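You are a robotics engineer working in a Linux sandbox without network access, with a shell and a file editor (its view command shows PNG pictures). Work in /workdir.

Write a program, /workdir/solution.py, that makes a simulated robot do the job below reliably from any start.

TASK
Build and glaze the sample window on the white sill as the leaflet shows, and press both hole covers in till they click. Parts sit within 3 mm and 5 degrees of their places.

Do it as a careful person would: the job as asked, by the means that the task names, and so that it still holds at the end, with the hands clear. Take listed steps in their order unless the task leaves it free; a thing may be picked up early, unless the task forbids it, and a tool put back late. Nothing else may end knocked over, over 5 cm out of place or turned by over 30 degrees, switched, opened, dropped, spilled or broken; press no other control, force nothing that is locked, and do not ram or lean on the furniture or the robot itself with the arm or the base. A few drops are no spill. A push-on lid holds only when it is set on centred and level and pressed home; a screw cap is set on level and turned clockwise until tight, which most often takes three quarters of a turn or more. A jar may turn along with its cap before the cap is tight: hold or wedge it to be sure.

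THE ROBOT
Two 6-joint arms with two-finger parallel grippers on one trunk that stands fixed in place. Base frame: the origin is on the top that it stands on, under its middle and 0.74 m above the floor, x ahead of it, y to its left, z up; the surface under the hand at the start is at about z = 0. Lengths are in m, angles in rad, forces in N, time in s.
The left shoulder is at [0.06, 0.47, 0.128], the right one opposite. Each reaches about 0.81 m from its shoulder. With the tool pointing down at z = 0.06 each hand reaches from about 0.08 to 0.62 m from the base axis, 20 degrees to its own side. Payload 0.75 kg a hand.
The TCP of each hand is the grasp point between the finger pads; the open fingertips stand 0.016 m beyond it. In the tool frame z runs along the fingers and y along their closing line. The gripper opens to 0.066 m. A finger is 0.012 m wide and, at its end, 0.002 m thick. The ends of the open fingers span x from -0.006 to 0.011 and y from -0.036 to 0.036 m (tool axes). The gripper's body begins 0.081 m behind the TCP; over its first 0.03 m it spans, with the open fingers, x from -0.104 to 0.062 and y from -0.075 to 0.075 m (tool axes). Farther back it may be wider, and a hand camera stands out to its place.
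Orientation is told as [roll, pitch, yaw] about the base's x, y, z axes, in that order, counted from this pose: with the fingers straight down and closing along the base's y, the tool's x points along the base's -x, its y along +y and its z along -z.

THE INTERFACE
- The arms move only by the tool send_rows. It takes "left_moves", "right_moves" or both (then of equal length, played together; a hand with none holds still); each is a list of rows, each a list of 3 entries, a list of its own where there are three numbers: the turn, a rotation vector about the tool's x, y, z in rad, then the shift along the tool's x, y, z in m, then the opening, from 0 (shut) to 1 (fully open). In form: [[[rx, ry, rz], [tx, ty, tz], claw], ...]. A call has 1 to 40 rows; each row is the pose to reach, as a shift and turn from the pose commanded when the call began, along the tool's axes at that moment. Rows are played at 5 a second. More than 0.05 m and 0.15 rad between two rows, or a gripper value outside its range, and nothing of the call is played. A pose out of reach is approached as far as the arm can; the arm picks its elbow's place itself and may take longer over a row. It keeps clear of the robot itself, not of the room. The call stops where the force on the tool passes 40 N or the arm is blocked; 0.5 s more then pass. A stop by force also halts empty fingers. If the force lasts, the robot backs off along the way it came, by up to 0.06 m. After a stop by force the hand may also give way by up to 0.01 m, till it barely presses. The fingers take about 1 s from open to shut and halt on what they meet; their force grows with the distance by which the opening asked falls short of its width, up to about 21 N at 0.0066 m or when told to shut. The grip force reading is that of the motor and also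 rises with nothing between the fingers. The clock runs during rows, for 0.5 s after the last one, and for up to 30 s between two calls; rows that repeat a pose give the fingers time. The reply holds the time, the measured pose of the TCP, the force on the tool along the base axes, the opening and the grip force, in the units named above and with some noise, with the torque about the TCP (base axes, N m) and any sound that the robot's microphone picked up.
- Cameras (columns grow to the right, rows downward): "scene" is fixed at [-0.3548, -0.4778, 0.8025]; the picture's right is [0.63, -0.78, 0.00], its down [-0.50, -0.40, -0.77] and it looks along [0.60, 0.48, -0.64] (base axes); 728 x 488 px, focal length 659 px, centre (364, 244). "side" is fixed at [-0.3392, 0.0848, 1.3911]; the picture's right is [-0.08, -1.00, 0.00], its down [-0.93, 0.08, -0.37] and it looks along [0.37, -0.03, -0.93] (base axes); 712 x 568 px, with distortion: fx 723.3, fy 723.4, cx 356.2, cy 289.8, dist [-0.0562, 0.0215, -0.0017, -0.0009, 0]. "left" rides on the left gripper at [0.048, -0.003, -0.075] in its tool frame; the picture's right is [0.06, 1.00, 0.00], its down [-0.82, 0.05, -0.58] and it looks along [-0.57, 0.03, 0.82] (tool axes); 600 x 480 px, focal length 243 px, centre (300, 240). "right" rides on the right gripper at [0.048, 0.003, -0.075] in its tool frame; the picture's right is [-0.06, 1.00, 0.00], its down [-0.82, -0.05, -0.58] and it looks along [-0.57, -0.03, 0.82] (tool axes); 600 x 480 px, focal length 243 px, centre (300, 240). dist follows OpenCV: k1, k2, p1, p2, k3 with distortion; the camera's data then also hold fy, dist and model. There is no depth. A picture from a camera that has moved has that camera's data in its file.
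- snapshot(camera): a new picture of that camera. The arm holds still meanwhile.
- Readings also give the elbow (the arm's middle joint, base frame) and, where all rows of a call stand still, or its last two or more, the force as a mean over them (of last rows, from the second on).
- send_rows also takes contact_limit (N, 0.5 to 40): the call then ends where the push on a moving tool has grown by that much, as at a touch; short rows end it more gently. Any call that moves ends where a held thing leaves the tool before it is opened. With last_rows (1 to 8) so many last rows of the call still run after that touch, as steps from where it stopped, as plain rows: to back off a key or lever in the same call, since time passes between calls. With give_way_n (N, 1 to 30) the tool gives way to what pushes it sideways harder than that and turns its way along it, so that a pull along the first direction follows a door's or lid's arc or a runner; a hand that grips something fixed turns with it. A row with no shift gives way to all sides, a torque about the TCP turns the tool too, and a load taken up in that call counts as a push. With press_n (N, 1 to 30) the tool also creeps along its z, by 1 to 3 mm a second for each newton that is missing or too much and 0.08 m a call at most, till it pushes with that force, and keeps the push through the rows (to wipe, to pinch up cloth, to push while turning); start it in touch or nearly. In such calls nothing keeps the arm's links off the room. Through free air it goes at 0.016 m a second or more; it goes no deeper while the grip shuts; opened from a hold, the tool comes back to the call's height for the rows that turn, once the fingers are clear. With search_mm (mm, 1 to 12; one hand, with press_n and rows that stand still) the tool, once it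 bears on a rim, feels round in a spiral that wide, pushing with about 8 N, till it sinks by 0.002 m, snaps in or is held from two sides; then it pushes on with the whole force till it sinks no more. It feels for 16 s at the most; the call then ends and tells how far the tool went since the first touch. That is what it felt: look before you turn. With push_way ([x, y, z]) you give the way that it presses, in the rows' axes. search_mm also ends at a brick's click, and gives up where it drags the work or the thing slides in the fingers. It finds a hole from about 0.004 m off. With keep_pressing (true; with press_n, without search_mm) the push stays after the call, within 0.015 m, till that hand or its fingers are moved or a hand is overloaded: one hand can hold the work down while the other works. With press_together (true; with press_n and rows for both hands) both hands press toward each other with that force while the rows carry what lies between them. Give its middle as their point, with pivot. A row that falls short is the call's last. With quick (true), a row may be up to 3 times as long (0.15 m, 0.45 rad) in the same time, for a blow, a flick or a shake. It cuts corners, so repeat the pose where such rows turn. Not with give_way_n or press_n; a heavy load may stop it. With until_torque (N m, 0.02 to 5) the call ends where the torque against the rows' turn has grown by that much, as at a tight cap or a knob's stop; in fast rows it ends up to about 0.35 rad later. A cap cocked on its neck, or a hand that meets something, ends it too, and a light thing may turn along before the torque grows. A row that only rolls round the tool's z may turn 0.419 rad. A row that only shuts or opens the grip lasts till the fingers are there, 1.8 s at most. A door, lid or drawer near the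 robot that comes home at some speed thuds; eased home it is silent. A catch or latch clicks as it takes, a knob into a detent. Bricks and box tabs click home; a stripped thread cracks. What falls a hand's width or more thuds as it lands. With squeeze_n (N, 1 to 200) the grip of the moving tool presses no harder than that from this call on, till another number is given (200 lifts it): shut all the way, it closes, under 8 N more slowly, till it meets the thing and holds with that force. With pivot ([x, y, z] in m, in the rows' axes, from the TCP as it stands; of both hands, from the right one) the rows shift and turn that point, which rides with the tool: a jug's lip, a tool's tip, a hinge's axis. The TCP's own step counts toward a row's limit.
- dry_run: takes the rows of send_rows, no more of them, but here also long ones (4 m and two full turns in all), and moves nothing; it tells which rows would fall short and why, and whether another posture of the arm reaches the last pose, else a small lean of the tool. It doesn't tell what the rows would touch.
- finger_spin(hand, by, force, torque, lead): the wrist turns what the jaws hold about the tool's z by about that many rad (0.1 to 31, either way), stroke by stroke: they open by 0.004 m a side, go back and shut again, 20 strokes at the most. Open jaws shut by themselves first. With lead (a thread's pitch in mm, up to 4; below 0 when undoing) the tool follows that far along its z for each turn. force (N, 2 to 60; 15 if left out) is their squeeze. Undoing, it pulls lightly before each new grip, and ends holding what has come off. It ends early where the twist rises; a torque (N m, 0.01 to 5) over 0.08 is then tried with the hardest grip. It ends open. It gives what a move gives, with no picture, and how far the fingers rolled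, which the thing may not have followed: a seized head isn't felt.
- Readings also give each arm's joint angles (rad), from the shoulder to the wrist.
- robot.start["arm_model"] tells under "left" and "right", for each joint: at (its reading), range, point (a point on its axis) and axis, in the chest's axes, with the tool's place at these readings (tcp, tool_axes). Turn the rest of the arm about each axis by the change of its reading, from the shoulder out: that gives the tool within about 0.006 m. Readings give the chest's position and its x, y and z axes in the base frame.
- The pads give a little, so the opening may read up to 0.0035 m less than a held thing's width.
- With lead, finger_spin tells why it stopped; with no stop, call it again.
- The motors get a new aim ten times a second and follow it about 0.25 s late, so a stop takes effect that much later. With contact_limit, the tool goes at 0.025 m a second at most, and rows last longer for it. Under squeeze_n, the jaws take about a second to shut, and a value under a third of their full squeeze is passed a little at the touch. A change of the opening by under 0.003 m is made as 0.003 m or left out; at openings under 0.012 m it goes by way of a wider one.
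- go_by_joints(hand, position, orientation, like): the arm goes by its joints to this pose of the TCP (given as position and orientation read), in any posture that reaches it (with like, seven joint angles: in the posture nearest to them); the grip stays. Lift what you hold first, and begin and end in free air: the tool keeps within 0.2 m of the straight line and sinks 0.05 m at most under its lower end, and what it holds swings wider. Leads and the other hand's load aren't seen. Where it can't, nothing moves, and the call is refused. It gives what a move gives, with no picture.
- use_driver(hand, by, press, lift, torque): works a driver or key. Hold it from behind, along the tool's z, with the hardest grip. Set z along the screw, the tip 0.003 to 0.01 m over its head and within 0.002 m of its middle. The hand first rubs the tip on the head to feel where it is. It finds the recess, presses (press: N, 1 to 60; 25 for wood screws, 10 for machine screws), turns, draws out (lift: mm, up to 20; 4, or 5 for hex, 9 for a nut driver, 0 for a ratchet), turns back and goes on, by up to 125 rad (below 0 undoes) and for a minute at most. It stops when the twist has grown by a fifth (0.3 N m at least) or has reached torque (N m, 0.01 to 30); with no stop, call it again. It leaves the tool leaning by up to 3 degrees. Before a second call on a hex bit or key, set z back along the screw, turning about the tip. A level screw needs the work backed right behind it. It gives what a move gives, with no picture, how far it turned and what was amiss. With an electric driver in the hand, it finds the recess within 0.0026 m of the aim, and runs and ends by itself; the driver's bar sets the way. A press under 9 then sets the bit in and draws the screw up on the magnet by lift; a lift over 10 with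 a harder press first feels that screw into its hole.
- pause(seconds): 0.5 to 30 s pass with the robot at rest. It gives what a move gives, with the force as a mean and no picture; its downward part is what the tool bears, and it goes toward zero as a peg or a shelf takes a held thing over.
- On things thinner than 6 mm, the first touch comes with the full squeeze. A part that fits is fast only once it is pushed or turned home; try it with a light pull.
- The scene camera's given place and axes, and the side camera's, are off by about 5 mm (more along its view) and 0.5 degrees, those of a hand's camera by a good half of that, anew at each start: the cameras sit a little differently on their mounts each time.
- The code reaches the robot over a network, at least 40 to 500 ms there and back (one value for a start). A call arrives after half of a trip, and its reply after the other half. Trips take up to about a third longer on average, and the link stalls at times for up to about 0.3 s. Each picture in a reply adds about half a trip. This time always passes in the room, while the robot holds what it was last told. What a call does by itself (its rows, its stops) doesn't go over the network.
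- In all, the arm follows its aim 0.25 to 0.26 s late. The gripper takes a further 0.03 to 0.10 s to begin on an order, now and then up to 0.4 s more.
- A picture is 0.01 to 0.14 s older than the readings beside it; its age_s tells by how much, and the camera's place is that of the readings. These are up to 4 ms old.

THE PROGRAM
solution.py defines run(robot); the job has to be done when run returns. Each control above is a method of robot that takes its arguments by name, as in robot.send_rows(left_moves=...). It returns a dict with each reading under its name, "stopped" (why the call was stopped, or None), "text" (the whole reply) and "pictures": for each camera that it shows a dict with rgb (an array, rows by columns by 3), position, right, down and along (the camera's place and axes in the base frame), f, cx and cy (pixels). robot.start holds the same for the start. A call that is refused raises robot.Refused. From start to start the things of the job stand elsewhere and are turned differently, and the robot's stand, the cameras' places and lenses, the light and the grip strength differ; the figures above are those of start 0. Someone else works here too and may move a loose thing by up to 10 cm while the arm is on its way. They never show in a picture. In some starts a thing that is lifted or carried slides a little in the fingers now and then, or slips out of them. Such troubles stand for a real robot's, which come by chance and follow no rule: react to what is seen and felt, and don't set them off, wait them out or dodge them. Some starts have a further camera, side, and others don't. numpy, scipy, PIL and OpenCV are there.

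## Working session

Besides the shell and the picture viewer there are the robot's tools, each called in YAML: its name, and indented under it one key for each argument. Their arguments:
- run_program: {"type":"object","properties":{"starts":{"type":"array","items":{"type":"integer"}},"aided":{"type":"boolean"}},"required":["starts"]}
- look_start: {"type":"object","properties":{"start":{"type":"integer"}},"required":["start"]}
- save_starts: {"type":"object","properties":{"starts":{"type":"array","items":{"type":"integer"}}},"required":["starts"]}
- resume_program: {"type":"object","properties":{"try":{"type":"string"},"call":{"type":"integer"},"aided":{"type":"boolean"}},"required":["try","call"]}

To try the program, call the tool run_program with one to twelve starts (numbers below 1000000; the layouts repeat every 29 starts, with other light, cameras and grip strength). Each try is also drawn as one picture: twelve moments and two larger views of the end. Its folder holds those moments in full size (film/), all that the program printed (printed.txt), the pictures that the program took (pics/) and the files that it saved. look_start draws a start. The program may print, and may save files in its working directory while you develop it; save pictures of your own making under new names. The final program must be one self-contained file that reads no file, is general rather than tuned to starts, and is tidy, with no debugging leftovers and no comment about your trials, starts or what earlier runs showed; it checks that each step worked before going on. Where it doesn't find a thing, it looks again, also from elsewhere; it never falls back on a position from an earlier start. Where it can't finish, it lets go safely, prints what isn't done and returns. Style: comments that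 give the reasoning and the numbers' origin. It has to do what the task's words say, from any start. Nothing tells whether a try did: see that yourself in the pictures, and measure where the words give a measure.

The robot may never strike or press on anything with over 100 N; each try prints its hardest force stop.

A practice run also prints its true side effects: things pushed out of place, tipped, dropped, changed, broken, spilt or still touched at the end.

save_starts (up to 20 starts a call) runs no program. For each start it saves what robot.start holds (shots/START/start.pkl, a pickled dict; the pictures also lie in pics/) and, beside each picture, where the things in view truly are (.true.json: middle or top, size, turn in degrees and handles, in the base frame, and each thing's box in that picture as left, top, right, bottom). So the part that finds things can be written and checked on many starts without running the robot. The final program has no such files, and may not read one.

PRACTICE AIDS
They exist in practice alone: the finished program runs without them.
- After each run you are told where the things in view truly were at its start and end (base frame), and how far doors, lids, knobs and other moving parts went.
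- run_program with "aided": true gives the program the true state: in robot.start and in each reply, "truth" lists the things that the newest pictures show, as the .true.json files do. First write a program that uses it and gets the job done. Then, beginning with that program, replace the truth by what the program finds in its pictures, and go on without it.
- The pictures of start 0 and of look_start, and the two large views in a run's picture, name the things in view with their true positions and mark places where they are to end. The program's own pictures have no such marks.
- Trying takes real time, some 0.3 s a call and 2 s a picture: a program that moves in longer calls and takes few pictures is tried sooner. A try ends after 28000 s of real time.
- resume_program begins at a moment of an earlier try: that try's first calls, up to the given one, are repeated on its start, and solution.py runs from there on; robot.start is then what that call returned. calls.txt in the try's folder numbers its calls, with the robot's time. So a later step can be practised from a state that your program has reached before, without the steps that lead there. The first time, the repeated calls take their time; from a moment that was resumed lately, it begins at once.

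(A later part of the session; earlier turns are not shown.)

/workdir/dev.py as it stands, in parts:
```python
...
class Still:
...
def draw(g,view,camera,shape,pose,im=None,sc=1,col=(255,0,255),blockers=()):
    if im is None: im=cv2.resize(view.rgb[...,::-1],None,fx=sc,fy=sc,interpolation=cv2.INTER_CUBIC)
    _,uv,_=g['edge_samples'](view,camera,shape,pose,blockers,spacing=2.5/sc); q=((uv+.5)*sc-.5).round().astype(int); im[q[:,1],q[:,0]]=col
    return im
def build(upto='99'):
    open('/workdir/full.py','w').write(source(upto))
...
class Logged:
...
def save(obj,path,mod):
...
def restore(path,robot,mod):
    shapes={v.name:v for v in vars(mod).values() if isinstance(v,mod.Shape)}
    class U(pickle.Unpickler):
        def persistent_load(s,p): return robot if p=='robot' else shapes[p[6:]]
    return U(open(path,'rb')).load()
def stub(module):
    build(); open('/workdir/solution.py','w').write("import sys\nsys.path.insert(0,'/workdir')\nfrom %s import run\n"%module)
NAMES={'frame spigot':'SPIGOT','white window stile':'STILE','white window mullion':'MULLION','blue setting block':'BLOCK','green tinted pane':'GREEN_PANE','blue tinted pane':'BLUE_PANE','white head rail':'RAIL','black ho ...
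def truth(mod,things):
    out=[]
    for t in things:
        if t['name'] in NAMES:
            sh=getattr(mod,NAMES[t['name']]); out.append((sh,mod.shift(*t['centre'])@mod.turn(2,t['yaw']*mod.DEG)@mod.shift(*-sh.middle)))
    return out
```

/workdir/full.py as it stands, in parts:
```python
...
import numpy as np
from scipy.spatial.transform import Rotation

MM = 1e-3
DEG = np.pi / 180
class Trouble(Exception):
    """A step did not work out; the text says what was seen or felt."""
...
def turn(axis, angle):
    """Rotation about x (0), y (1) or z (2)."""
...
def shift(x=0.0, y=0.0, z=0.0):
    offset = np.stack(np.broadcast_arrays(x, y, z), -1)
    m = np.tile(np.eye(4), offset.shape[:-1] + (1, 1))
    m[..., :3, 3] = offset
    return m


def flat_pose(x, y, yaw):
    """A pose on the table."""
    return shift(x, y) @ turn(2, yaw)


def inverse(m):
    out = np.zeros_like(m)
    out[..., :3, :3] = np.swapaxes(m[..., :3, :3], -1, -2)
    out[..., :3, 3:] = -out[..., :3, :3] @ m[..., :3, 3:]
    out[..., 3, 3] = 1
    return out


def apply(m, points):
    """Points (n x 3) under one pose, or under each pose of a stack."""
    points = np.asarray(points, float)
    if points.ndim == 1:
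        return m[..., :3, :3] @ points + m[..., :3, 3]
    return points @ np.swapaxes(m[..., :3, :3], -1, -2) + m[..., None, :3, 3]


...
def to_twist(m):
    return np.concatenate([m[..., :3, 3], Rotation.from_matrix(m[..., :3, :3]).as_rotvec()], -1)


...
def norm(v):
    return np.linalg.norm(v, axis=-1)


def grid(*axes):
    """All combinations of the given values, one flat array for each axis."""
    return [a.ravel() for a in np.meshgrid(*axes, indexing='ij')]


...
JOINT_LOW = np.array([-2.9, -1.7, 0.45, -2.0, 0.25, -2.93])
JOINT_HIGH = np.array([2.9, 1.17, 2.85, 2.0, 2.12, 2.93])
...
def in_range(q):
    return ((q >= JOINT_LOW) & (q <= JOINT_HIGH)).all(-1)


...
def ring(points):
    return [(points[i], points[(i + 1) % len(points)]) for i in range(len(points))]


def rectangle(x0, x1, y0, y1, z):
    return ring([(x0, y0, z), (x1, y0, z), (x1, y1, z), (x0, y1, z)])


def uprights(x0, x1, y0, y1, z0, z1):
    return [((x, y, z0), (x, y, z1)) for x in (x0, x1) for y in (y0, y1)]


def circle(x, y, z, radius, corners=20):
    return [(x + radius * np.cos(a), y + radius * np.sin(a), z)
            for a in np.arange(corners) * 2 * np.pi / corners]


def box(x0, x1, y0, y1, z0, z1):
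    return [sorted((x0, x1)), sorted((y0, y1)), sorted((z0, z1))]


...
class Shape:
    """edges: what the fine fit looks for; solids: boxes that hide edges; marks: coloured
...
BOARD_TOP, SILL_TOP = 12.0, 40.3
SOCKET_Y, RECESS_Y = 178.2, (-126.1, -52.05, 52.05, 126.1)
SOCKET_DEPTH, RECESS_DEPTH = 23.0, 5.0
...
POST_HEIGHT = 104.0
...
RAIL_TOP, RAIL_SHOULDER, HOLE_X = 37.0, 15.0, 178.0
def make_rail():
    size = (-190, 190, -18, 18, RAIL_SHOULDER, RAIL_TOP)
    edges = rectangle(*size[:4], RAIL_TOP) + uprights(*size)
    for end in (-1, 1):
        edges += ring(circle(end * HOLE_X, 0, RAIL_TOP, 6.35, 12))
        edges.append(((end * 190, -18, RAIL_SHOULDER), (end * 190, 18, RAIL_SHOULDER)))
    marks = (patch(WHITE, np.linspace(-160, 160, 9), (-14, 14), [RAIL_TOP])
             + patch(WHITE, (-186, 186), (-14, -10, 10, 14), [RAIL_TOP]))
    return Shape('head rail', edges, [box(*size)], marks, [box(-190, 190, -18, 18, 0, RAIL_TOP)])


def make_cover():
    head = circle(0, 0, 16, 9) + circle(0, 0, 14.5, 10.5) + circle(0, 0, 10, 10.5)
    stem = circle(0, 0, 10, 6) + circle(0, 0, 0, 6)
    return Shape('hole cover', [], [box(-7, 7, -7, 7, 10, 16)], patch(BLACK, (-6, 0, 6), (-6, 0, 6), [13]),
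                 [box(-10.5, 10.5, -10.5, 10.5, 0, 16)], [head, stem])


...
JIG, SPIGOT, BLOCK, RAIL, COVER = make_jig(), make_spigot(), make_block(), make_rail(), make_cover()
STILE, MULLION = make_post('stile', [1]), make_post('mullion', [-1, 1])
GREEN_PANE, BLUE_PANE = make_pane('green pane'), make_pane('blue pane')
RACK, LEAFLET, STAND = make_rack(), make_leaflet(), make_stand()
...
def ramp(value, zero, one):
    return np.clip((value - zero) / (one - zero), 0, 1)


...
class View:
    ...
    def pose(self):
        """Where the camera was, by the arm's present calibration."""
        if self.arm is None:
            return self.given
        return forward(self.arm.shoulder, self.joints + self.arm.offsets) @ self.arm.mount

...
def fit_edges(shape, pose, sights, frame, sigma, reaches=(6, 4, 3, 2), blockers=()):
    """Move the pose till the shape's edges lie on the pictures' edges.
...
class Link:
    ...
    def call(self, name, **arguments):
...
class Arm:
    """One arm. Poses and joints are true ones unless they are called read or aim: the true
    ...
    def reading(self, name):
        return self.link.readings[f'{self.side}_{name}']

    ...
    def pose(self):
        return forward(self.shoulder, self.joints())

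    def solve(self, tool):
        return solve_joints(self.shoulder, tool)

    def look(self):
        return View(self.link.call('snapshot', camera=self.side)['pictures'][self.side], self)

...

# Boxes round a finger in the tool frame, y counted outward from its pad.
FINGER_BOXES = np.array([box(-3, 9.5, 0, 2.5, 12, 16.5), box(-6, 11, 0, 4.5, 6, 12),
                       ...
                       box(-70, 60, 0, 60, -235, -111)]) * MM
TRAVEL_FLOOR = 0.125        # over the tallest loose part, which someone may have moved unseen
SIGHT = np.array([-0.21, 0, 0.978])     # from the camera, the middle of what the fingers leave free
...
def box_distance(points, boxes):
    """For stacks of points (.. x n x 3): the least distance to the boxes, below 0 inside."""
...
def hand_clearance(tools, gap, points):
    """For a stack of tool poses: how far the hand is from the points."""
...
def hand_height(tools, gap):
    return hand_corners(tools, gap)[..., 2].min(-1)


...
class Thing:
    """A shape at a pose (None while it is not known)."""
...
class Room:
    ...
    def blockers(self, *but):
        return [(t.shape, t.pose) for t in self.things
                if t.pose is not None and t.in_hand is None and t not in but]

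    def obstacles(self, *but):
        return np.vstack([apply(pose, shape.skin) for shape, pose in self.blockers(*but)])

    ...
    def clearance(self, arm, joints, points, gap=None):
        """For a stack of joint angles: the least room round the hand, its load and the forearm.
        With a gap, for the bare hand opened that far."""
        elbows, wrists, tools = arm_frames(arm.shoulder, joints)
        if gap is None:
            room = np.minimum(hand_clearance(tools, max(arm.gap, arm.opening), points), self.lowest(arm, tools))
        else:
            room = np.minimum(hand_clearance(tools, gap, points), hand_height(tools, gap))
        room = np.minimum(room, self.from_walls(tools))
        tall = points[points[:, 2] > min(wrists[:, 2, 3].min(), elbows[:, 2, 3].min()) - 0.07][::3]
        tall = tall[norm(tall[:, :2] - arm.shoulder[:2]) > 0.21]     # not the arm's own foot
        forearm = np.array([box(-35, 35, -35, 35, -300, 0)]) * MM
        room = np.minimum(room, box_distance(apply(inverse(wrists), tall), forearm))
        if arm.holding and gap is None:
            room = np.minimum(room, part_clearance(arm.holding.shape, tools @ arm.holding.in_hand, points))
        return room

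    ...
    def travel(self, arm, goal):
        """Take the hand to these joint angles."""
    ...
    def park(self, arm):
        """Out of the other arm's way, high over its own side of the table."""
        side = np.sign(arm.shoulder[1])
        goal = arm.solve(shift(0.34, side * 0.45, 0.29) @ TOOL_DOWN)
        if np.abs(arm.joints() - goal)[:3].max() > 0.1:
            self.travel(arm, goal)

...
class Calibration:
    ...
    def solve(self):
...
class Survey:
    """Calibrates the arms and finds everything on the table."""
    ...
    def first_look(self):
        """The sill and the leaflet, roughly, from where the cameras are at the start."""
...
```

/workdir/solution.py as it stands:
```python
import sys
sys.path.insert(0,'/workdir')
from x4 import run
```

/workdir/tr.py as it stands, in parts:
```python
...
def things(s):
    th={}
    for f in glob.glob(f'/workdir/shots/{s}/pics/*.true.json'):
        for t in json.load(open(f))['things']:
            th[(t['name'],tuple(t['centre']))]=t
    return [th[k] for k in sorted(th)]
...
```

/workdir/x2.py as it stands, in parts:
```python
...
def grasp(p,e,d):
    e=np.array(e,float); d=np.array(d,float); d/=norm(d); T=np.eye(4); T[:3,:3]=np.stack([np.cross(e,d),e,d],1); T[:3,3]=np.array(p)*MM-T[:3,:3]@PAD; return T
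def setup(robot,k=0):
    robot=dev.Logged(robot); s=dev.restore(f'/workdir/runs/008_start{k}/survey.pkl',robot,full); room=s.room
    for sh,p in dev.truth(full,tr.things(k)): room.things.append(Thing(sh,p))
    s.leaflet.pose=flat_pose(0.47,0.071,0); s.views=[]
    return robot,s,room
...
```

View /workdir/v/a.png

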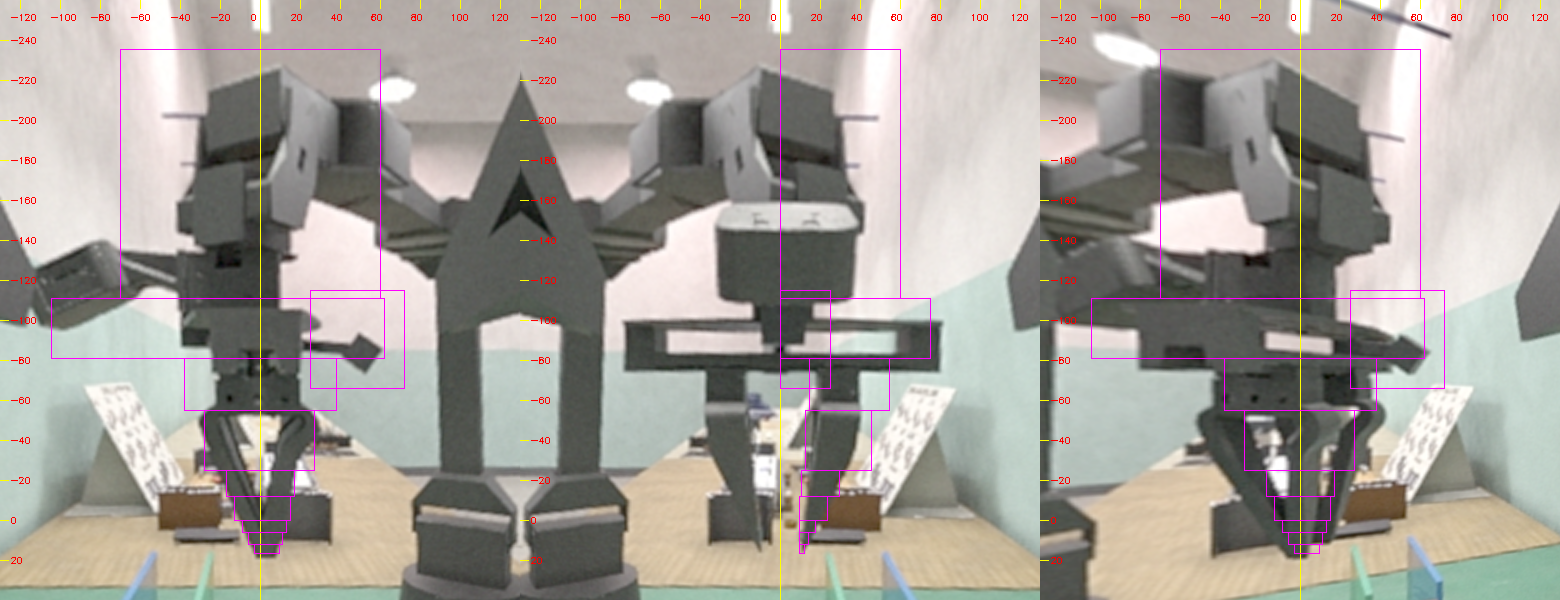

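```bash
cd /workdir && python3 - <<'E'
p='src/50_room.py'; s=open(p).read()
a=s.index('# Boxes round a finger'); b=s.index('TRAVEL_FLOOR =')
s=s[:a]+'''# Boxes round the hand in the tool frame, from its outline as the other hand's camera sees it.
# For a finger, y counts outward from its pad.
FINGER_BOXES = np.array([box(-3, 9.5, 0, 2.5, 12, 16.5), box(-6, 11, 0, 4.5, 6, 12), box(-9, 13, 0, 8, 0, 6),
                         box(-13, 15, 0, 13, -12, 0), box(-19, 19, 1, 19, -25, -12),
                         box(-29, 28, 3, 27, -73, -25)]) * MM
# The fingers' slide, the lump on its back, the camera and the wrist, each with 3 mm to spare.
BODY_BOXES = np.array([box(-33, 28, 0, 78, -108, -73), box(-110, -33, 0, 26, -142, -92),
                       box(28, 65, 0, 13, -97, -70), box(-45, 42, 0, 45, -230, -108)]) * MM
'''+s[b:]
s=s.replace("            room = np.minimum(hand_clearance(tools, gap, points), hand_height(tools, gap))\n","            room = hand_clearance(tools, gap, points)\n")
s=s.replace("With a gap, for the bare hand opened that far.","With a gap, for the bare hand opened that far, and leaving the table aside.")
open(p,'w').write(s)
p='src/20_shapes.py'; s=open(p).read()
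s=s.replace('''    edges = rectangle(*size[:4], RAIL_TOP) + uprights(*size)
    for end in (-1, 1):
        edges += ring(circle(end * HOLE_X, 0, RAIL_TOP, 6.35, 12))
        edges.append(((end * 190, -18, RAIL_SHOULDER), (end * 190, 18, RAIL_SHOULDER)))
''','''    edges = rectangle(*size[:4], RAIL_TOP) + uprights(*size)
    solids = [box(*size)]
    for x in (-SOCKET_Y, 0, SOCKET_Y):
        peg = (x - 8, x + 8, -14, 14, 5, RAIL_SHOULDER)
        edges += uprights(*peg) + rectangle(*peg[:5]) + rectangle(x - 5, x + 5, -11, 11, 0)
        solids += [box(*peg), box(x - 5, x + 5, -11, 11, 0, 5)]
    for end in (-1, 1):
        edges += ring(circle(end * HOLE_X, 0, RAIL_TOP, 6.35, 12))
        edges.append(((end * 190, -18, RAIL_SHOULDER), (end * 190, 18, RAIL_SHOULDER)))
        for side in (-18, 18):
            lip = [(0, RAIL_SHOULDER), (23, RAIL_SHOULDER), (23, 7), (155, 7), (155, RAIL_SHOULDER),
                   (190, RAIL_SHOULDER)]
            edges += ring([(end * x, side, z) for x, z in lip])[:-1]
            solids.append(box(end * 23, end * 155, side, side * 0.22, 7, RAIL_SHOULDER + 1))
''').replace("return Shape('head rail', edges, [box(*size)], marks, [box(-190, 190, -18, 18, 0, RAIL_TOP)])","return Shape('head rail', edges, solids, marks)")
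s=s.replace("stem = circle(0, 0, 10, 6) + circle(0, 0, 0, 6)","stem = circle(0, 0, 10, 5.8) + circle(0, 0, 0, 5.8)")
open(p,'w').write(s)
E
cat > src/80_plan.py <<'E'


# ---------------------------------------------------------------------------
# Choosing how to carry a part
# ---------------------------------------------------------------------------

PAD = np.array([3.5, 0, 10]) * MM       # the middle of the pads' contact, in the tool frame
BACK_OFF = 0.045        # a grasp is begun and ended this far back along the fingers
SPARE = 0.014           # how much wider than a part the fingers open
X, Y, Z = np.eye(3)


class Grasps:
    """The ways to hold a shape: tool poses in its frame, with their widths and costs.

    A family is a closing line, the width along it, and places (mm) for the pads with a cost
    each. The hand may come from any side round the closing line, either way round."""

    def __init__(self, shape, *families):
        rows = []
        for line, width, places in families:
            first = np.cross(line, Z) if abs(line[2]) < 0.5 else X
            for angle, sign, (*place, cost) in itertools.product(np.arange(0, 360, 7.5) * DEG, (-1, 1), places):
                ahead = np.cos(angle) * first + np.sin(angle) * np.cross(line, first)
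                tool = np.eye(4)
                tool[:3, :3] = np.stack([np.cross(sign * line, ahead), sign * line, ahead], 1)
                tool[:3, 3] = np.array(place) * MM - tool[:3, :3] @ PAD
                rows.append((tool, width * MM, cost))
        tools, widths, costs = map(np.array, zip(*rows))
        local = apply(inverse(tools), shape.skin)
        local[..., 1] = np.abs(local[..., 1])
        keep = box_distance(local, BODY_BOXES) > 0.003
        self.tools, self.widths, self.costs = tools[keep], widths[keep], costs[keep]


def post_grasps(shape):
    """Across the flat sides; over the grooves' lips only if the post lies on a flat side."""
    middle, width = shape.middle[0] / MM, (shape.high[0] - shape.low[0]) / MM
    return Grasps(shape, (Y, 36, [(0, 0, 84, 0), (0, 0, 52, 1)]),
                  (X, width, [(middle, y, z, 2) for y in (-9, 9) for z in (52, 84)]))


GRASPS = {
    SPIGOT: Grasps(SPIGOT, (X, 16, [(0, y, z, 0.1 * abs(y)) for y in (-6, 0, 6) for z in (11, 35)]),
                   (Y, 28, [(x, 0, z, 0.25 * abs(x)) for x in (-4, 0, 4) for z in (11, 35)])),
    BLOCK: Grasps(BLOCK, (Y, 22, [(0, 0, 15, 0), (0, 0, 5, 1), (-7, 0, 10, 1), (7, 0, 10, 1)]),
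                  (X, 26, [(0, -6, 7, 2), (0, 6, 7, 2)])),
    STILE: post_grasps(STILE), MULLION: post_grasps(MULLION),
    RAIL: Grasps(RAIL, (Y, 36, [(0, 0, 27, 0)])),
    COVER: Grasps(COVER, (Y, 21, [(0, 0, 15, 0)])),
}
for pane in (GREEN_PANE, BLUE_PANE):
    GRASPS[pane] = Grasps(pane, (Y, 5.5, [(x, 0, 86, 0.02 * abs(x)) for x in (-14, 0, 14)]))


class Stop:
    """Poses where a part could be taken or left, and what each grasp would cost there.

    rise is how far it has to go straight up to be free. costs[arm, pose, grasp] holds what
    reach and tilt tell at once; exact() adds the costly check against the things around."""

    def __init__(self, room, thing, poses, rise, spare=SPARE, wanted=None):
        self.room, self.poses, self.rise, self.spare = room, np.array(poses), rise, spare
        self.grasps = GRASPS[thing.shape]
        self.points = room.obstacles(thing)
        self.known = {}
        self.costs = np.full((2, len(self.poses), len(self.grasps.tools)), np.inf)
        upright = self.poses[:, None, 2, :3] @ -self.grasps.tools[:, :3, 2].T
        for a, arm in enumerate(room.arms):
            i, k = np.nonzero((upright[:, 0] > np.cos(70 * DEG)) & (True if wanted is None else wanted[a]))
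            tools = self.poses[i] @ self.grasps.tools[k]
            joints = arm.solve(self.way(tools))
            ok = in_range(joints).all(0)
            ok[ok] = hand_height(tools[ok], 0.03) > 1.5 * MM
            # A nearly straight elbow and a joint near its stop both follow small steps poorly.
            cost = (np.arccos(np.minimum(upright[i, 0, k], 1)) ** 2 + 2 * np.maximum(0.85 - joints[..., 2].min(0), 0)
                    + 2 * np.maximum(0.25 - np.minimum(joints - JOINT_LOW, JOINT_HIGH - joints).min((0, 2)), 0))
            self.costs[a, i[ok], k[ok]] = cost[ok]

    def way(self, tools):
        return np.array([tools, tools @ shift(z=-BACK_OFF), shift(z=self.rise) @ tools])

    def exact(self, a, i, k):
        if (a, i, k) not in self.known:
            arm, ends = self.room.arms[a], self.way(self.poses[i] @ self.grasps.tools[k])
            tools = np.vstack([ends, (ends[0] + ends[1:]) / 2])
            room = self.room.clearance(arm, arm.solve(tools), self.points, self.grasps.widths[k] + self.spare)
            crowding = ramp(room, 0.02, 0).sum() * 0.3
            self.known[a, i, k] = self.costs[a, i, k] + crowding if room.min() > -0.5 * MM else np.inf
        return self.known[a, i, k]

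    def usable(self, count):
        """For each arm and grasp, the exact cost at its best pose; only the count cheapest
        of each arm are worked out, and the others read infinite."""
        out = np.full(self.costs.shape[::2], np.inf)
        for a in range(2):
            rough = self.costs[a].min(0) + self.grasps.costs
            for k in np.argsort(rough)[:np.isfinite(rough).sum()]:
                out[a, k] = min(self.exact(a, i, k) for i in np.flatnonzero(np.isfinite(self.costs[a, :, k])))
                if np.isfinite(out[a]).sum() >= count:
                    break
        return out


def cheapest(rough, exact, patience=150):
    """The index with the least exact cost, trying them by their rough cost, which is never more."""
    best, least = None, np.inf
    for flat in np.argsort(rough, axis=None)[:patience]:
        index = np.unravel_index(flat, rough.shape)
        if rough[index] >= least:
            break
        cost = exact(*index)
        if cost < least:
            best, least = index, cost
    return best, least


class Carry:
    """One arm takes the part with grasp and leaves it at pose; place is set if that is its seat."""

    def __init__(self, arm, grasp, width, pose, place=None):
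        self.arm, self.grasp, self.width, self.pose, self.place = arm, grasp, width, pose, place


class Planner:
    """The next carry that brings a part nearer to its place."""

    def __init__(self, room, thing, place, seat):
        self.room, self.thing, self.place = room, thing, place
        self.grasps = GRASPS[thing.shape]
        self.start = Stop(room, thing, [thing.pose], 0.035 if thing.shape in (GREEN_PANE, BLUE_PANE) else 0.015)
        self.goal = Stop(room, thing, seat @ place.turns, place.entry + 0.01, place.spare)

    def carry(self, a, k, pose, place=None):
        return Carry(self.room.arms[a], self.grasps.tools[k], self.grasps.widths[k], pose, place)

    def direct(self):
        start, goal, own = self.start, self.goal, self.grasps.costs
        best, cost = cheapest(start.costs + goal.costs + own,
                              lambda a, i, k: start.exact(a, 0, k) + goal.exact(a, i, k) + own[k])
        return best and self.carry(best[0], best[2], goal.poses[best[1]], self.place), cost

    def free_spots(self):
        """Places on the table with 0.06 m of room all round, where both arms can get."""
        spots = np.stack(grid(np.arange(0.09, 0.5, 0.03), np.arange(-0.3, 0.301, 0.03)), 1)
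        points = self.start.points[self.start.points[:, 2] < 0.2, :2]
        room = cKDTree(points).query(spots)[0]
        keep = room > 0.045
        return spots[keep], ramp(room[keep], 0.09, 0.045)

    def by_the_table(self):
        """Set the part down where the same or the other hand can take it as its place needs."""
        own = self.grasps.costs
        first, second = self.start.usable(14) + own, self.goal.usable(8) + own
        spots, crowded = self.free_spots()
        yaws = np.arange(0, 360, 30) * DEG
        poses = flat_pose(spots[:, None, 0], spots[:, None, 1], yaws).reshape(-1, 4, 4)
        rest = Stop(self.room, self.thing, poses, 0.015, wanted=np.isfinite(first) | np.isfinite(second))
        legs = [rest.costs + leg[:, None] for leg in (first, second)]
        extra = np.repeat(crowded, len(yaws))

        def leg(n, i):
            return cheapest(legs[n][:, i], lambda a, k: rest.exact(a, i, k) + (first, second)[n][a, k], 6)

        best, cost = cheapest(legs[0].min((0, 2)) + legs[1].min((0, 2)) + extra,
                              lambda i: leg(0, i)[1] + leg(1, i)[1] + extra[i], 60)
        return best and self.carry(*leg(0, best[0])[0], poses[best[0]]), cost

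    def choose(self):
        carry, cost = self.direct()
        if cost > 4:
            other, other_cost = self.by_the_table()
            if other_cost + 1.5 < cost:
                carry = other
        if carry is None:
            raise Trouble(f'no way to bring the {self.thing.shape.name} to its place')
        return carry
E
sed -i 's/^from scipy.spatial.transform import Rotation/from scipy.spatial import cKDTree\nfrom scipy.spatial.transform import Rotation/' src/10_geom.py
cat > src/85_places.py <<'E'


# ---------------------------------------------------------------------------
# The window, as the leaflet shows it
# ---------------------------------------------------------------------------

class Place:
    """Where a part belongs, in the sill's frame (mm).

    entry: how far over its seat it first meets what takes it. ways: how many turns about the
    upright leave it the same. spare: how much wider than the part the fingers may open there."""

    def __init__(self, name, shape, y, z, yaw, entry, ways=2, spare=12):
        self.name, self.shape, self.entry, self.spare = name, shape, entry * MM, spare * MM
        self.pose = shift(0, y * MM, z * MM) @ turn(2, yaw * DEG)
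        self.turns = turn(2, np.arange(ways) * 2 * np.pi / ways)
        self.thing = None       # the part, once it is seated


def window():
    """The places in the leaflet's order. Left is the robot's left, toward +y."""
    posts = {'left': SOCKET_Y, 'middle': 0, 'right': -SOCKET_Y}
    block_z = SILL_TOP - RECESS_DEPTH
    rail_z = SILL_TOP + POST_HEIGHT - RAIL_SHOULDER
    places = [Place(f'{side} spigot', SPIGOT, y, SILL_TOP - SOCKET_DEPTH, 90, SOCKET_DEPTH)
              for side, y in posts.items()]
    places += [Place(f'setting block {n + 1}', BLOCK, y, block_z, 90, RECESS_DEPTH, spare=3.5)
               for n, y in enumerate(reversed(RECESS_Y))]
    places += [Place(f'{side} stile', STILE, posts[side], SILL_TOP, yaw, 46 - SOCKET_DEPTH, ways=1)
               for side, yaw in (('left', -90), ('right', 90))]
    places.append(Place('mullion', MULLION, 0, SILL_TOP, 90, 46 - SOCKET_DEPTH))
    pane_z = block_z + 7.7
    places += [Place(shape.name, shape, y / 2, pane_z, 90, SILL_TOP + POST_HEIGHT - pane_z)
               for shape, y in ((GREEN_PANE, SOCKET_Y), (BLUE_PANE, -SOCKET_Y))]
    places.append(Place('head rail', RAIL, 0, rail_z, 90, RAIL_SHOULDER))
    places += [Place(f'{side} hole cover', COVER, posts[side], rail_z + RAIL_TOP - 10, 0, 10, ways=12)
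               for side in ('left', 'right')]
    return places
E
cat > p1.py <<'E'
# planner on all layouts with true poses
import dev,full,tr,time,sys
from full import *
def world(k):
    room=Room(dev.Still(tr.start(k))); s=Survey(room); s.first_look()
    for t in tr.things(k):
        if t['name']=='leaflet': s.leaflet.pose=shift(*t['centre'][:2])@turn(2,(t['yaw']+90)*DEG)@shift(-.0965)
    for sh,p in dev.truth(full,tr.things(k)): room.things.append(Thing(sh,p))
    g=[t for t in room.things if t.shape is GREEN_PANE]
    if g: room.things.append(Thing(RACK,flat_pose(g[0].pose[0,3]+.03,g[0].pose[1,3],0),True))
    return room,s
if __name__=='__main__':
  print({k.name:len(v.tools) for k,v in GRASPS.items()})
  for k in map(int,sys.argv[1:]):
    room,s=world(k); t0=time.time(); out=[]
    for pl in window():
        c=[t for t in room.things if t.shape is pl.shape and not t.fixed]
        if not c: out.append('missing'); continue
        t=max(c,key=lambda t:t.pose[1,3]); seat=s.jig.pose@pl.pose; o=''
        for n in range(3):
            try: cy=Planner(room,t,pl,seat).choose()
            except Trouble as e: o+='FAIL'; break
            o+='%s%d'%(cy.arm.side[0].upper(),np.sign(cy.grasp[2,0])*np.arccos(-(cy.pose@cy.grasp)[2,2].clip(-1,1))/DEG+.01); t.pose=cy.pose
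            if cy.place: break
            o+='>'
        t.pose=seat; t.fixed=True; out.append(o)
    print(k,'%.0fs'%(time.time()-t0),' '.join(out),flush=True)
E
python3 -c "import dev; dev.build()"; export OMP_NUM_THREADS=1; (python3 p1.py $(seq 0 14) > v/p1a.txt 2>&1 &  python3 p1.py $(seq 15 28) > v/p1b.txt 2>&1; wait); cat v/p1a.txt v/p1b.txt
```

```text
{'spigot': 1152, 'setting block': 576, 'stile': 518, 'mullion': 516, 'head rail': 42, 'hole cover': 96, 'green pane': 136, 'blue pane': 136}
0 7s L15 L-7 R0 L7 L0 L0 R0 R60 R7 R22 L0 L15 L0 R0>L0 R0
1 16s R0>L-14 R-7 R0 L0 FAIL L7 R22>R0 L30 R0 L-7 L0 L-37 L7 L15 R-7
2 11s R-29 R7 R7 L7 L0 L7 L22>R0 R37 R0 R0 L0 L37 R0 L-7 R0
3 6s L-44 R15 R0 L0 L0 L0 L0 R0>L-14 R7 R22 L0 L15 L0 R0>L0 R0
4 8s L-44 R7 R0 L7 L0 L7 R-14>R0 L0 R0 L-7 L0 L30 L7 L-37 R0
5 11s L-29 R7 R0 L0 L0 L-7>R0 R0 R-44 R0 R-7 L7 L-44 R-7 R0>L0 R0
6 15s R-52 R-7 R0 L7 L0 L37>L7 L7>R7 R60 R0 R15 L0 L-37 R22 R-22>L0 R7
7 10s L-14 R7 R7 L7 L7 L7 R-29>R0 R-7>L0 R0 R-14 L0 L-37 L7 R15>L0 R0
8 5s L7 R7 R0 L0 L0 L7 R0 R-22>L0 R0 R-14 L0 L-37 L-14 R-52 R0
9 7s L0 R-14 R15 L7 L7 L0 R0 L-14 R0 L0 L0 L22 L0 R-7>L0 R15
10 10s L15 R0 R0 L0 L0 L-14>R0 R0 R15>L0 R0 R-7 L-7 L-44 R15 L0 R7
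11 18s R-29 R30 R0 L-37>L0 L0 L-14>R7 L0>R7 R30 R0 R0 L15 L0>R-14 R15 R-37 R22
12 17s R-22 R0 R7 L0 L-29>R0 L7>R7 L0>R0 R-29 R0 R0 L22 L0>R-14 R-7 R0>L0 R0
13 10s R-7>L0 R7 R0 L7 L0 L7 L-7>R7 R52 R7 R-14 L0 L30 L7 L-37 R7
14 11s L-29 R-7 R0 L0 L0 L7 L15>R0 R52 R0 R-14 L0 L-37 L-7 R-7>L0 R0
{'spigot': 1152, 'setting block': 576, 'stile': 518, 'mullion': 516, 'head rail': 42, 'hole cover': 96, 'green pane': 136, 'blue pane': 136}
15 7s R-7>L0 R7 R7 L0 L7 L7 R0 L0 R0 R15 L0 L30 L-7 FAIL R0
16 10s L0 R15 R15 L7 L0 L7 L-14>R0 R0>L-14 R0 R22 L0 L22 L0 R-7>L0 R0
17 21s L-44 R-14 R0 L0 L22>L0 L-14>L0 L-37>R0 L-22 R0 R15 L0 L22 L0 L-7 R0
18 8s R15>L0 R-14 R15 L0 L7 L0 L0 L45 R0 R15 L0 L-22 L0 R-22>L0 R0
19 18s L-29 R-14 R0 L7 R-14>L0 R30>R0 R7 L-37 R0 R15 L0 L-22 L0 R7>L0 R0
20 9s L0 R-7 R0 L0 L0 L7 L0>R0 R60 R0 R15 L0 L-37 R15 L0 R0
21 5s R-44 R0 R7 L7 L7 L7 R7 L45 R0 R7 L0 L-37 L-14 R-52 R15
22 10s R-22 R15 R0 L7 L0 L7 R0 R37 R0 R0 L0 L-37 R0 R7>L0 R15
23 18s L-14 R7 R7 FAIL L0 L-14>L7 L0>R0 L-52 R0 R15 L0 L30 L7 R0>L0 R15
24 16s L15 R-14 R7 L30>L7 L0 L-29>R0 L0 L-52 R0 L0 L0 L15 L0 L0 R0
25 13s L-29 R22 R0 L7 L0 L-7>R0 L-7>R0 R0>L-14 R0 R7 L7 L-44 R7 R-44 R0
26 9s L-14 R-7 R0 L0 L7 L7 FAIL L-22 R0 L15 L0 L-37 L7 R15>L0 R-7
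27 17s R-52 R-7 R0 L22>L0 L7 FAIL L0 L-7 R0 R-14 L0 L-14 L-14 R-14>L0 R0
28 6s L0 R-14 R0 L0 L0 L7 L0 L45 R0 R-22 L0 L22 L0 R0>L0 R15
```

```bash
cd /workdir && cat >> src/20_shapes.py <<'E'


def joined(parts):
    """One shape of several (shape, pose) that stand square to one another."""
    def moved(name):
        return np.vstack([np.sort(apply(pose, getattr(shape, name).transpose(0, 2, 1)), 1).transpose(0, 2, 1)
                          for shape, pose in parts]) / MM

    edges = np.vstack([apply(pose, shape.edges) for shape, pose in parts]) / MM
    return Shape('window', edges, moved('solids'), [], moved('bulk'))
E
cat > src/90_hands.py <<'E'


# ---------------------------------------------------------------------------
# Taking, carrying and seating parts
# ---------------------------------------------------------------------------

class Lost(Trouble):
    """The part is not where it was thought to be."""


def height_over(pose, other):
    return pose[2, 3] - other[2, 3]


class Hands:
    def __init__(self, room, jig, places):
        self.room, self.jig, self.places = room, jig, places

    def move(self, arm, goal, point=PAD, **options):
        stopped = arm.glide(goal, point, **options)
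        if stopped:
            raise Trouble(stopped)

    def see_loose(self, view, thing, slack):
        """Correct a resting part's pose from a close picture."""
        frame = shift(*apply(thing.pose, thing.shape.middle))
        reaches = (12, 8, 6, 4, 3, 2) if slack > 3 * MM else (6, 4, 3, 2)
        fit = fit_edges(thing.shape, thing.pose, [(view, view.pose)], frame, [slack, slack, MM, 0.005, 0.005, 0.1],
                        reaches, self.room.blockers(thing))
        if fit.support < 0.45:
            raise Lost(f'the {thing.shape.name} is not where it was')
        thing.pose = fit.pose

    def see_held(self, view, thing):
        """Correct a part's pose in the hand. The pads leave it free only along their faces."""
        tool = view.pose @ inverse(view.arm.mount)
        fit = fit_edges(thing.shape, tool @ thing.in_hand, [(view, view.pose)], tool @ shift(*PAD),
                        [3 * MM, 0.5 * MM, 3 * MM, 0.02, 0.08, 0.02], (10, 8, 6, 4, 3, 2))
        thing.in_hand = inverse(tool) @ fit.pose

    def see_window(self, view, near):
        """The sill's pose as this picture shows it, which cancels what the arm is off here."""
        built = joined([(JIG, np.eye(4))] + [(p.shape, p.pose) for p in self.places if p.thing])
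        held = [(a.holding.shape, a.pose() @ a.holding.in_hand) for a in self.room.arms if a.holding]
        fit = fit_edges(built, self.jig.pose, [(view, view.pose)], shift(*near),
                        [3 * MM, 3 * MM, 2 * MM, 0.01, 0.01, 0.01], (8, 6, 4, 3, 2), held)
        if fit.support < 0.4:
            raise Trouble('the sill does not show as it should')
        return fit.pose

    def take(self, thing, carry):
        room, arm = self.room, carry.arm
        room.park(room.other(arm))
        arm.opening = carry.width + SPARE
        room.travel(arm, arm.solve(thing.pose @ carry.grasp @ shift(z=-BACK_OFF)))
        self.see_loose(arm.look(), thing, 6 * MM)
        for back in (0.022, 0.008, 0.001):
            self.move(arm, thing.pose @ carry.grasp @ shift(z=-back))
        self.see_loose(arm.look(), thing, 2 * MM)
        arm.grip(0)
        if abs(arm.gap - carry.width + MM) > 2.5 * MM:
            raise Lost(f'the fingers did not close on the {thing.shape.name}')
        thing.in_hand, arm.holding = inverse(arm.pose()) @ thing.pose, thing
        self.move(arm, shift(z=0.035 if thing.shape in (GREEN_PANE, BLUE_PANE) else 0.015) @ arm.pose())

    def let_go(self, arm, spare):
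        thing = arm.holding
        thing.pose = arm.pose() @ thing.in_hand
        arm.grip(arm.gap + MM + spare)
        arm.holding = thing.in_hand = None
        self.move(arm, arm.pose() @ shift(z=-0.015), pace=0.005)
        self.move(arm, arm.pose() @ shift(z=0.015 - BACK_OFF))

    def lower(self, arm, pose, height, **options):
        """Bring the held part's foot to that height over pose; tells how high it got."""
        held = arm.holding.in_hand
        self.move(arm, shift(z=height) @ pose @ inverse(held), held[:3, 3], **options)
        return height_over(arm.pose() @ held, pose)

    def set_down(self, thing, carry):
        arm = carry.arm
        self.room.travel(arm, arm.solve(shift(z=0.02) @ carry.pose @ carry.grasp))
        self.see_held(arm.look(), thing)
        for height in (0.008, 0.003, -0.001):
            self.lower(arm, carry.pose, height, pace=0.004)
        self.let_go(arm, SPARE)
        self.see_loose(arm.look(), thing, 4 * MM)

    def seat(self, thing, carry):
        arm, place = carry.arm, carry.place
        self.room.travel(arm, arm.solve(shift(z=place.entry + 0.022) @ carry.pose @ inverse(thing.in_hand)))
        self.lower(arm, carry.pose, place.entry + 0.013)
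        view = arm.look()
        self.see_held(view, thing)
        pose = self.see_window(view, apply(carry.pose, [0, 0, place.entry])) @ inverse(self.jig.pose) @ carry.pose
        for over in (0.008, 0.004, 0.002):
            self.lower(arm, pose, place.entry + over)
        for height in sorted({max(place.entry - 0.006, 0), min(0.004, max(place.entry - 0.006, 0)), -0.002})[::-1]:
            self.lower(arm, pose, height, pace=0.004)
        self.let_go(arm, place.spare)
        arm.look()
        thing.pose, thing.fixed, place.thing = carry.pose, True, thing
E
cat > spy.py <<'E'
# development prints and overlays, patched in from outside
import dev, full, numpy as np, cv2
from full import *
S=np.array([1e3]*3+[1/DEG]*3); G={'pics':True,'quiet':False}
def f1(v): return '['+' '.join('%.1f'%x for x in v)+']'
def install(robot):
    G['robot']=robot
    if G.get('on'): return
    G['on']=1
    glide=Arm.glide
    def g(s,goal,point=(0,0,0),*a,**k):
        z=apply(s.pose(),point)[2]; r=glide(s,goal,point,*a,**k)
        print('  %d %s glide dz %.1f miss %s rot %s F %s %s %s'%(G['robot'].n,s.side[0],(apply(goal,point)[2]-z)*1e3,f1((apply(s.pose(),point)-apply(goal,point))*1e3),f1(to_twist(s.pose()@inverse(goal))[3:]/DEG),f1(s.reading('contact_force')),sound(s),r or '')); return r
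    Arm.glide=g
    grip=Arm.grip
    def gr(s,*a,**k):
        p=apply(s.pose(),PAD); r=grip(s,*a,**k); print('  %d grip %.1f -> %.1f moved %s %s'%(G['robot'].n,s.opening*1e3,s.gap*1e3,f1((apply(s.pose(),PAD)-p)*1e3),sound(s))); return r
    Arm.grip=gr
    fe=full.fit_edges
    def f(shape,pose,sights,frame,*a,**k):
        r=fe(shape,pose,sights,frame,*a,**k)
        if not G['quiet']:
            print('  %d fit %s %.2f/%.0f %s'%(G['robot'].n,shape.name,r.support,r.found,f1(to_twist(inverse(frame)@r.pose@inverse(pose)@frame)*S)))
            if G['pics']:
                v,c=sights[0]; key=(G['robot'].n,id(v))
                if G.get('key')!=key: G['im']=None
                G['key']=key; G['im']=dev.draw(vars(full),v,c,shape,r.pose,G['im'],sc=2,blockers=a[2] if len(a)>2 else ()); cv2.imwrite('o%03d.jpg'%G['robot'].n,G['im'])
        return r
    full.fit_edges=f
def sound(arm):
    r=arm.link.readings; return ' '.join('%s=%s'%(k,r[k]) for k in r if 'sound' in k or 'heard' in k)
def tell(jig,shape):
    for t in G['robot'].truth or []:
        if getattr(full,dev.NAMES.get(t['name'],'STAND')) is shape:
            p=apply(inverse(jig),t['centre'])
            if abs(p[0])<.03 and abs(p[1])<.2: print('  truth',t['centre'],'yaw',t['yaw'],'tilt',t['tilt'],t['foot_top_z'])
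E
cat > x5.py <<'E'
import spy,os,traceback
from x2 import *
FROM=None; UPTO=7
def run(robot):
    if FROM is None:
        robot,s,room=setup(robot); room.things.append(Thing(RACK,flat_pose(.351,.415,0),True)); places=window(); hands=Hands(room,s.jig,places)
    else:
        robot=dev.Logged(robot); s,hands=dev.restore(FROM,robot,full); room=s.room; places=hands.places
    spy.install(robot)
    for n,pl in enumerate(places[:UPTO]):
        t=pl.thing or max([t for t in room.things if t.shape is pl.shape and not t.fixed],key=lambda t:t.pose[1,3])
        while not pl.thing:
            cy=Planner(room,t,pl,s.jig.pose@pl.pose).choose()
            print(pl.name,cy.arm.side,'tilt %.0f'%(np.sign(cy.grasp[2,0])*np.arccos(-(cy.pose@cy.grasp)[2,2].clip(-1,1))/DEG),'w',cy.width,'direct' if cy.place else cy.pose[:2,3])
            try: hands.take(t,cy); (hands.seat if cy.place else hands.set_down)(t,cy); spy.tell(s.jig.pose,t.shape)
            except Trouble as e:
                print('TROUBLE',e); arm=cy.arm; arm.holding=t.in_hand=None; arm.opening=.05
                arm.glide(shift(z=.05)@arm.pose()); room.link.call('snapshot',camera='side'); print([x for x in robot.truth if dev.NAMES.get(x['name']) and getattr(full,dev.NAMES[x['name']]) is t.shape])
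                c=[p for sh,p in dev.truth(full,robot.truth) if sh is t.shape and all(norm((o.pose-p)[:2,3])>.015 for o in room.things if o is not t and o.shape is sh)]
                if len(c)!=1 or abs(c[0][2,3])>.002: return
                t.pose=c[0]
            dev.save((s,hands),'s%03d.pkl'%robot.n,full)
E
python3 -c "import dev; dev.stub('x5')"
```

```text
(no output)
```

resume_program:
  try: "008_start0"
  call: 54
  aided: true

```text
start 0: the program did not end by itself; ended at 18051 s after 9641 calls; force stops 0; side effects: none; picture: runs/012_start0/film.png
truly, at the start (base frame, m): frame spigot middle [0.417, 0.017, 0.023], turned -64.0 degrees; white window stile middle [0.268, -0.239, 0.052], turned -155.0 degrees; frame spigot middle [0.034, 0.094, 0.023], turned 165.0 degrees; white window mullion middle [0.334, -0.336, 0.052], turned 20.0 degrees; frame spigot middle [0.357, -0.102, 0.023], turned -64.0 degrees; white window stile middle [0.355, -0.404, 0.052], turned -111.0 degrees; blue setting block middle [0.085, 0.094, 0.009], turned 15.0 degrees; blue setting block middle [0.122, 0.264, 0.009], turned -21.0 degrees; blue setting block middle [0.186, 0.384, 0.009], turned 89.0 degrees; blue setting block middle [0.369, 0.104, 0.009], turned -86.0 degrees; green tinted pane middle [0.321, 0.415, 0.055], turned -90.0 degrees; blue tinted pane middle [0.381, 0.415, 0.055], turned -90.0 degrees; white head rail middle [0.164, 0.041, 0.019], turned -92.0 degrees; black hole cover middle [0.502, -0.301, 0.008], turned 136.0 degrees; black hole cover middle [0.271, -0.403, 0.008], turned 27.0 degrees; leaflet middle [0.566, 0.071, 0.133], turned -90.0 degrees
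truly, at the end (base frame, m): frame spigot middle [0.291, 0.07, 0.043], turned -90.0 degrees; white window stile middle [0.268, -0.239, 0.052], turned -155.0 degrees; frame spigot middle [0.291, 0.248, 0.043], turned 90.0 degrees; white window mullion middle [0.334, -0.336, 0.052], turned 20.0 degrees; frame spigot middle [0.291, -0.108, 0.043], turned -90.0 degrees; white window stile middle [0.355, -0.404, 0.052], turned -111.0 degrees; blue setting block middle [0.085, 0.094, 0.009], turned 15.0 degrees; blue setting block middle [0.122, 0.264, 0.009], turned -21.0 degrees; blue setting block middle [0.186, 0.384, 0.009], turned 89.0 degrees; blue setting block middle [0.369, 0.104, 0.009], turned -86.0 degrees; green tinted pane middle [0.321, 0.415, 0.055], turned -90.0 degrees; blue tinted pane middle [0.381, 0.415, 0.055], turned -90.0 degrees; white head rail middle [0.164, 0.041, 0.019], turned -92.0 degrees; black hole cover middle [0.502, -0.301, 0.008], turned 136.0 degrees; black hole cover middle [0.271, -0.403, 0.008], turned 27.0 degrees
, 0.018]}]
setting block 1 left tilt 8 w 0.022 direct
TROUBLE no free way for the left hand
  9638 l glide dz 50.0 miss [0.0 0.0 -50.0] rot [0.0 0.0 0.0] F [-7.2 1.2 -11.8]  out of reach
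[{'name': 'blue setting block', 'centre': [0.085, 0.094, 0.009], 'size': [0.026, 0.022, 0.018], 'yaw': 15.0, 'tilt': 0, 'foot_top_z': [0.0, 0.018]}, {'name': 'blue setting block', 'centre': [0.122, 0.264, 0.009], 'size': [0.026, 0.022, 0.018], 'yaw': -21.0, 'tilt': 0, 'foot_top_z': [0.0, 0.018]}, {'name': 'blue setting block', 'centre': [0.186, 0.384, 0.009], 'size': [0.026, 0.022, 0.018], 'yaw': 89.0, 'tilt': 0, 'foot_top_z': [0.0, 0.018]}, {'name': 'blue setting block', 'centre': [0.369, 0.104, 0.009], 'size': [0.026, 0.022, 0.018], 'yaw': -86.0, 'tilt': 0, 'foot_top_z': [0.0, 0.018]}]
setting block 1 left tilt 8 w 0.022 direct
TROUBLE no free way for the left hand
  9639 l glide dz 50.0 miss [0.0 0.0 -50.0] rot [0.0 0.0 0.0] F [-7.2 1.2 -11.8]  out of reach
[{'name': 'blue setting block', 'centre': [0.085, 0.094, 0.009], 'size': [0.026, 0.022, 0.018], 'yaw': 15.0, 'tilt': 0, 'foot_top_z': [0.0, 0.018]}, {'name': 'blue setting block', 'centre': [0.122, 0.264, 0.009], 'size': [0.026, 0.022, 0.018], 'yaw': -21.0, 'tilt': 0, 'foot_top_z': [0.0, 0.018]}, {'name': 'blue setting block', 'centre': [0.186, 0.384, 0.009], 'size': [0.026, 0.022, 0.018], 'yaw': 89.0, 'tilt': 0, 'foot_top_z': [0.0, 0.018]}, {'name': 'blue setting block', 'centre': [0.369, 0.104, 0.009], 'size': [0.026, 0.022, 0.018], 'yaw': -86.0, 'tilt': 0, 'foot_top_z': [0.0, 0.018]}]
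setting block 1 left tilt 8 w 0.022 direct
TROUBLE no free way for the left hand
  9640 l glide dz 50.0 miss [0.0 0.0 -50.0] rot [0.0 0.0 0.0] F [-7.2 1.2 -11.8]  out of reach
[{'name': 'blue setting block', 'centre': [0.085, 0.094, 0.009], 'size': [0.026, 0.022, 0.018], 'yaw': 15.0, 'tilt': 0, 'foot_top_z': [0.0, 0.018]}, {'name': 'blue setting block', 'centre': [0.122, 0.264, 0.009], 'size': [0.026, 0.022, 0.018], 'yaw': -21.0, 'tilt': 0, 'foot_top_z': [0.0, 0.018]}, {'name': 'blue setting block', 'centre': [0.186, 0.384, 0.009], 'size': [0.026, 0.022, 0.018], 'yaw': 89.0, 'tilt': 0, 'foot_top_z': [0.0, 0.018]}, {'name': 'blue setting block', 'centre': [0.369, 0.104, 0.009], 'size': [0.026, 0.022, 0.018], 'yaw': -86.0, 'tilt': 0, 'foot_top_z': [0.0, 0.018]}]
setting block 1 left tilt 8 w 0.022 direct
TROUBLE no free way for the left hand
  9641 l glide dz 50.0 miss [0.0 0.0 -50.0] rot [0.0 0.0 0.0] F [-7.2 1.2 -11.8]  out of reach
```

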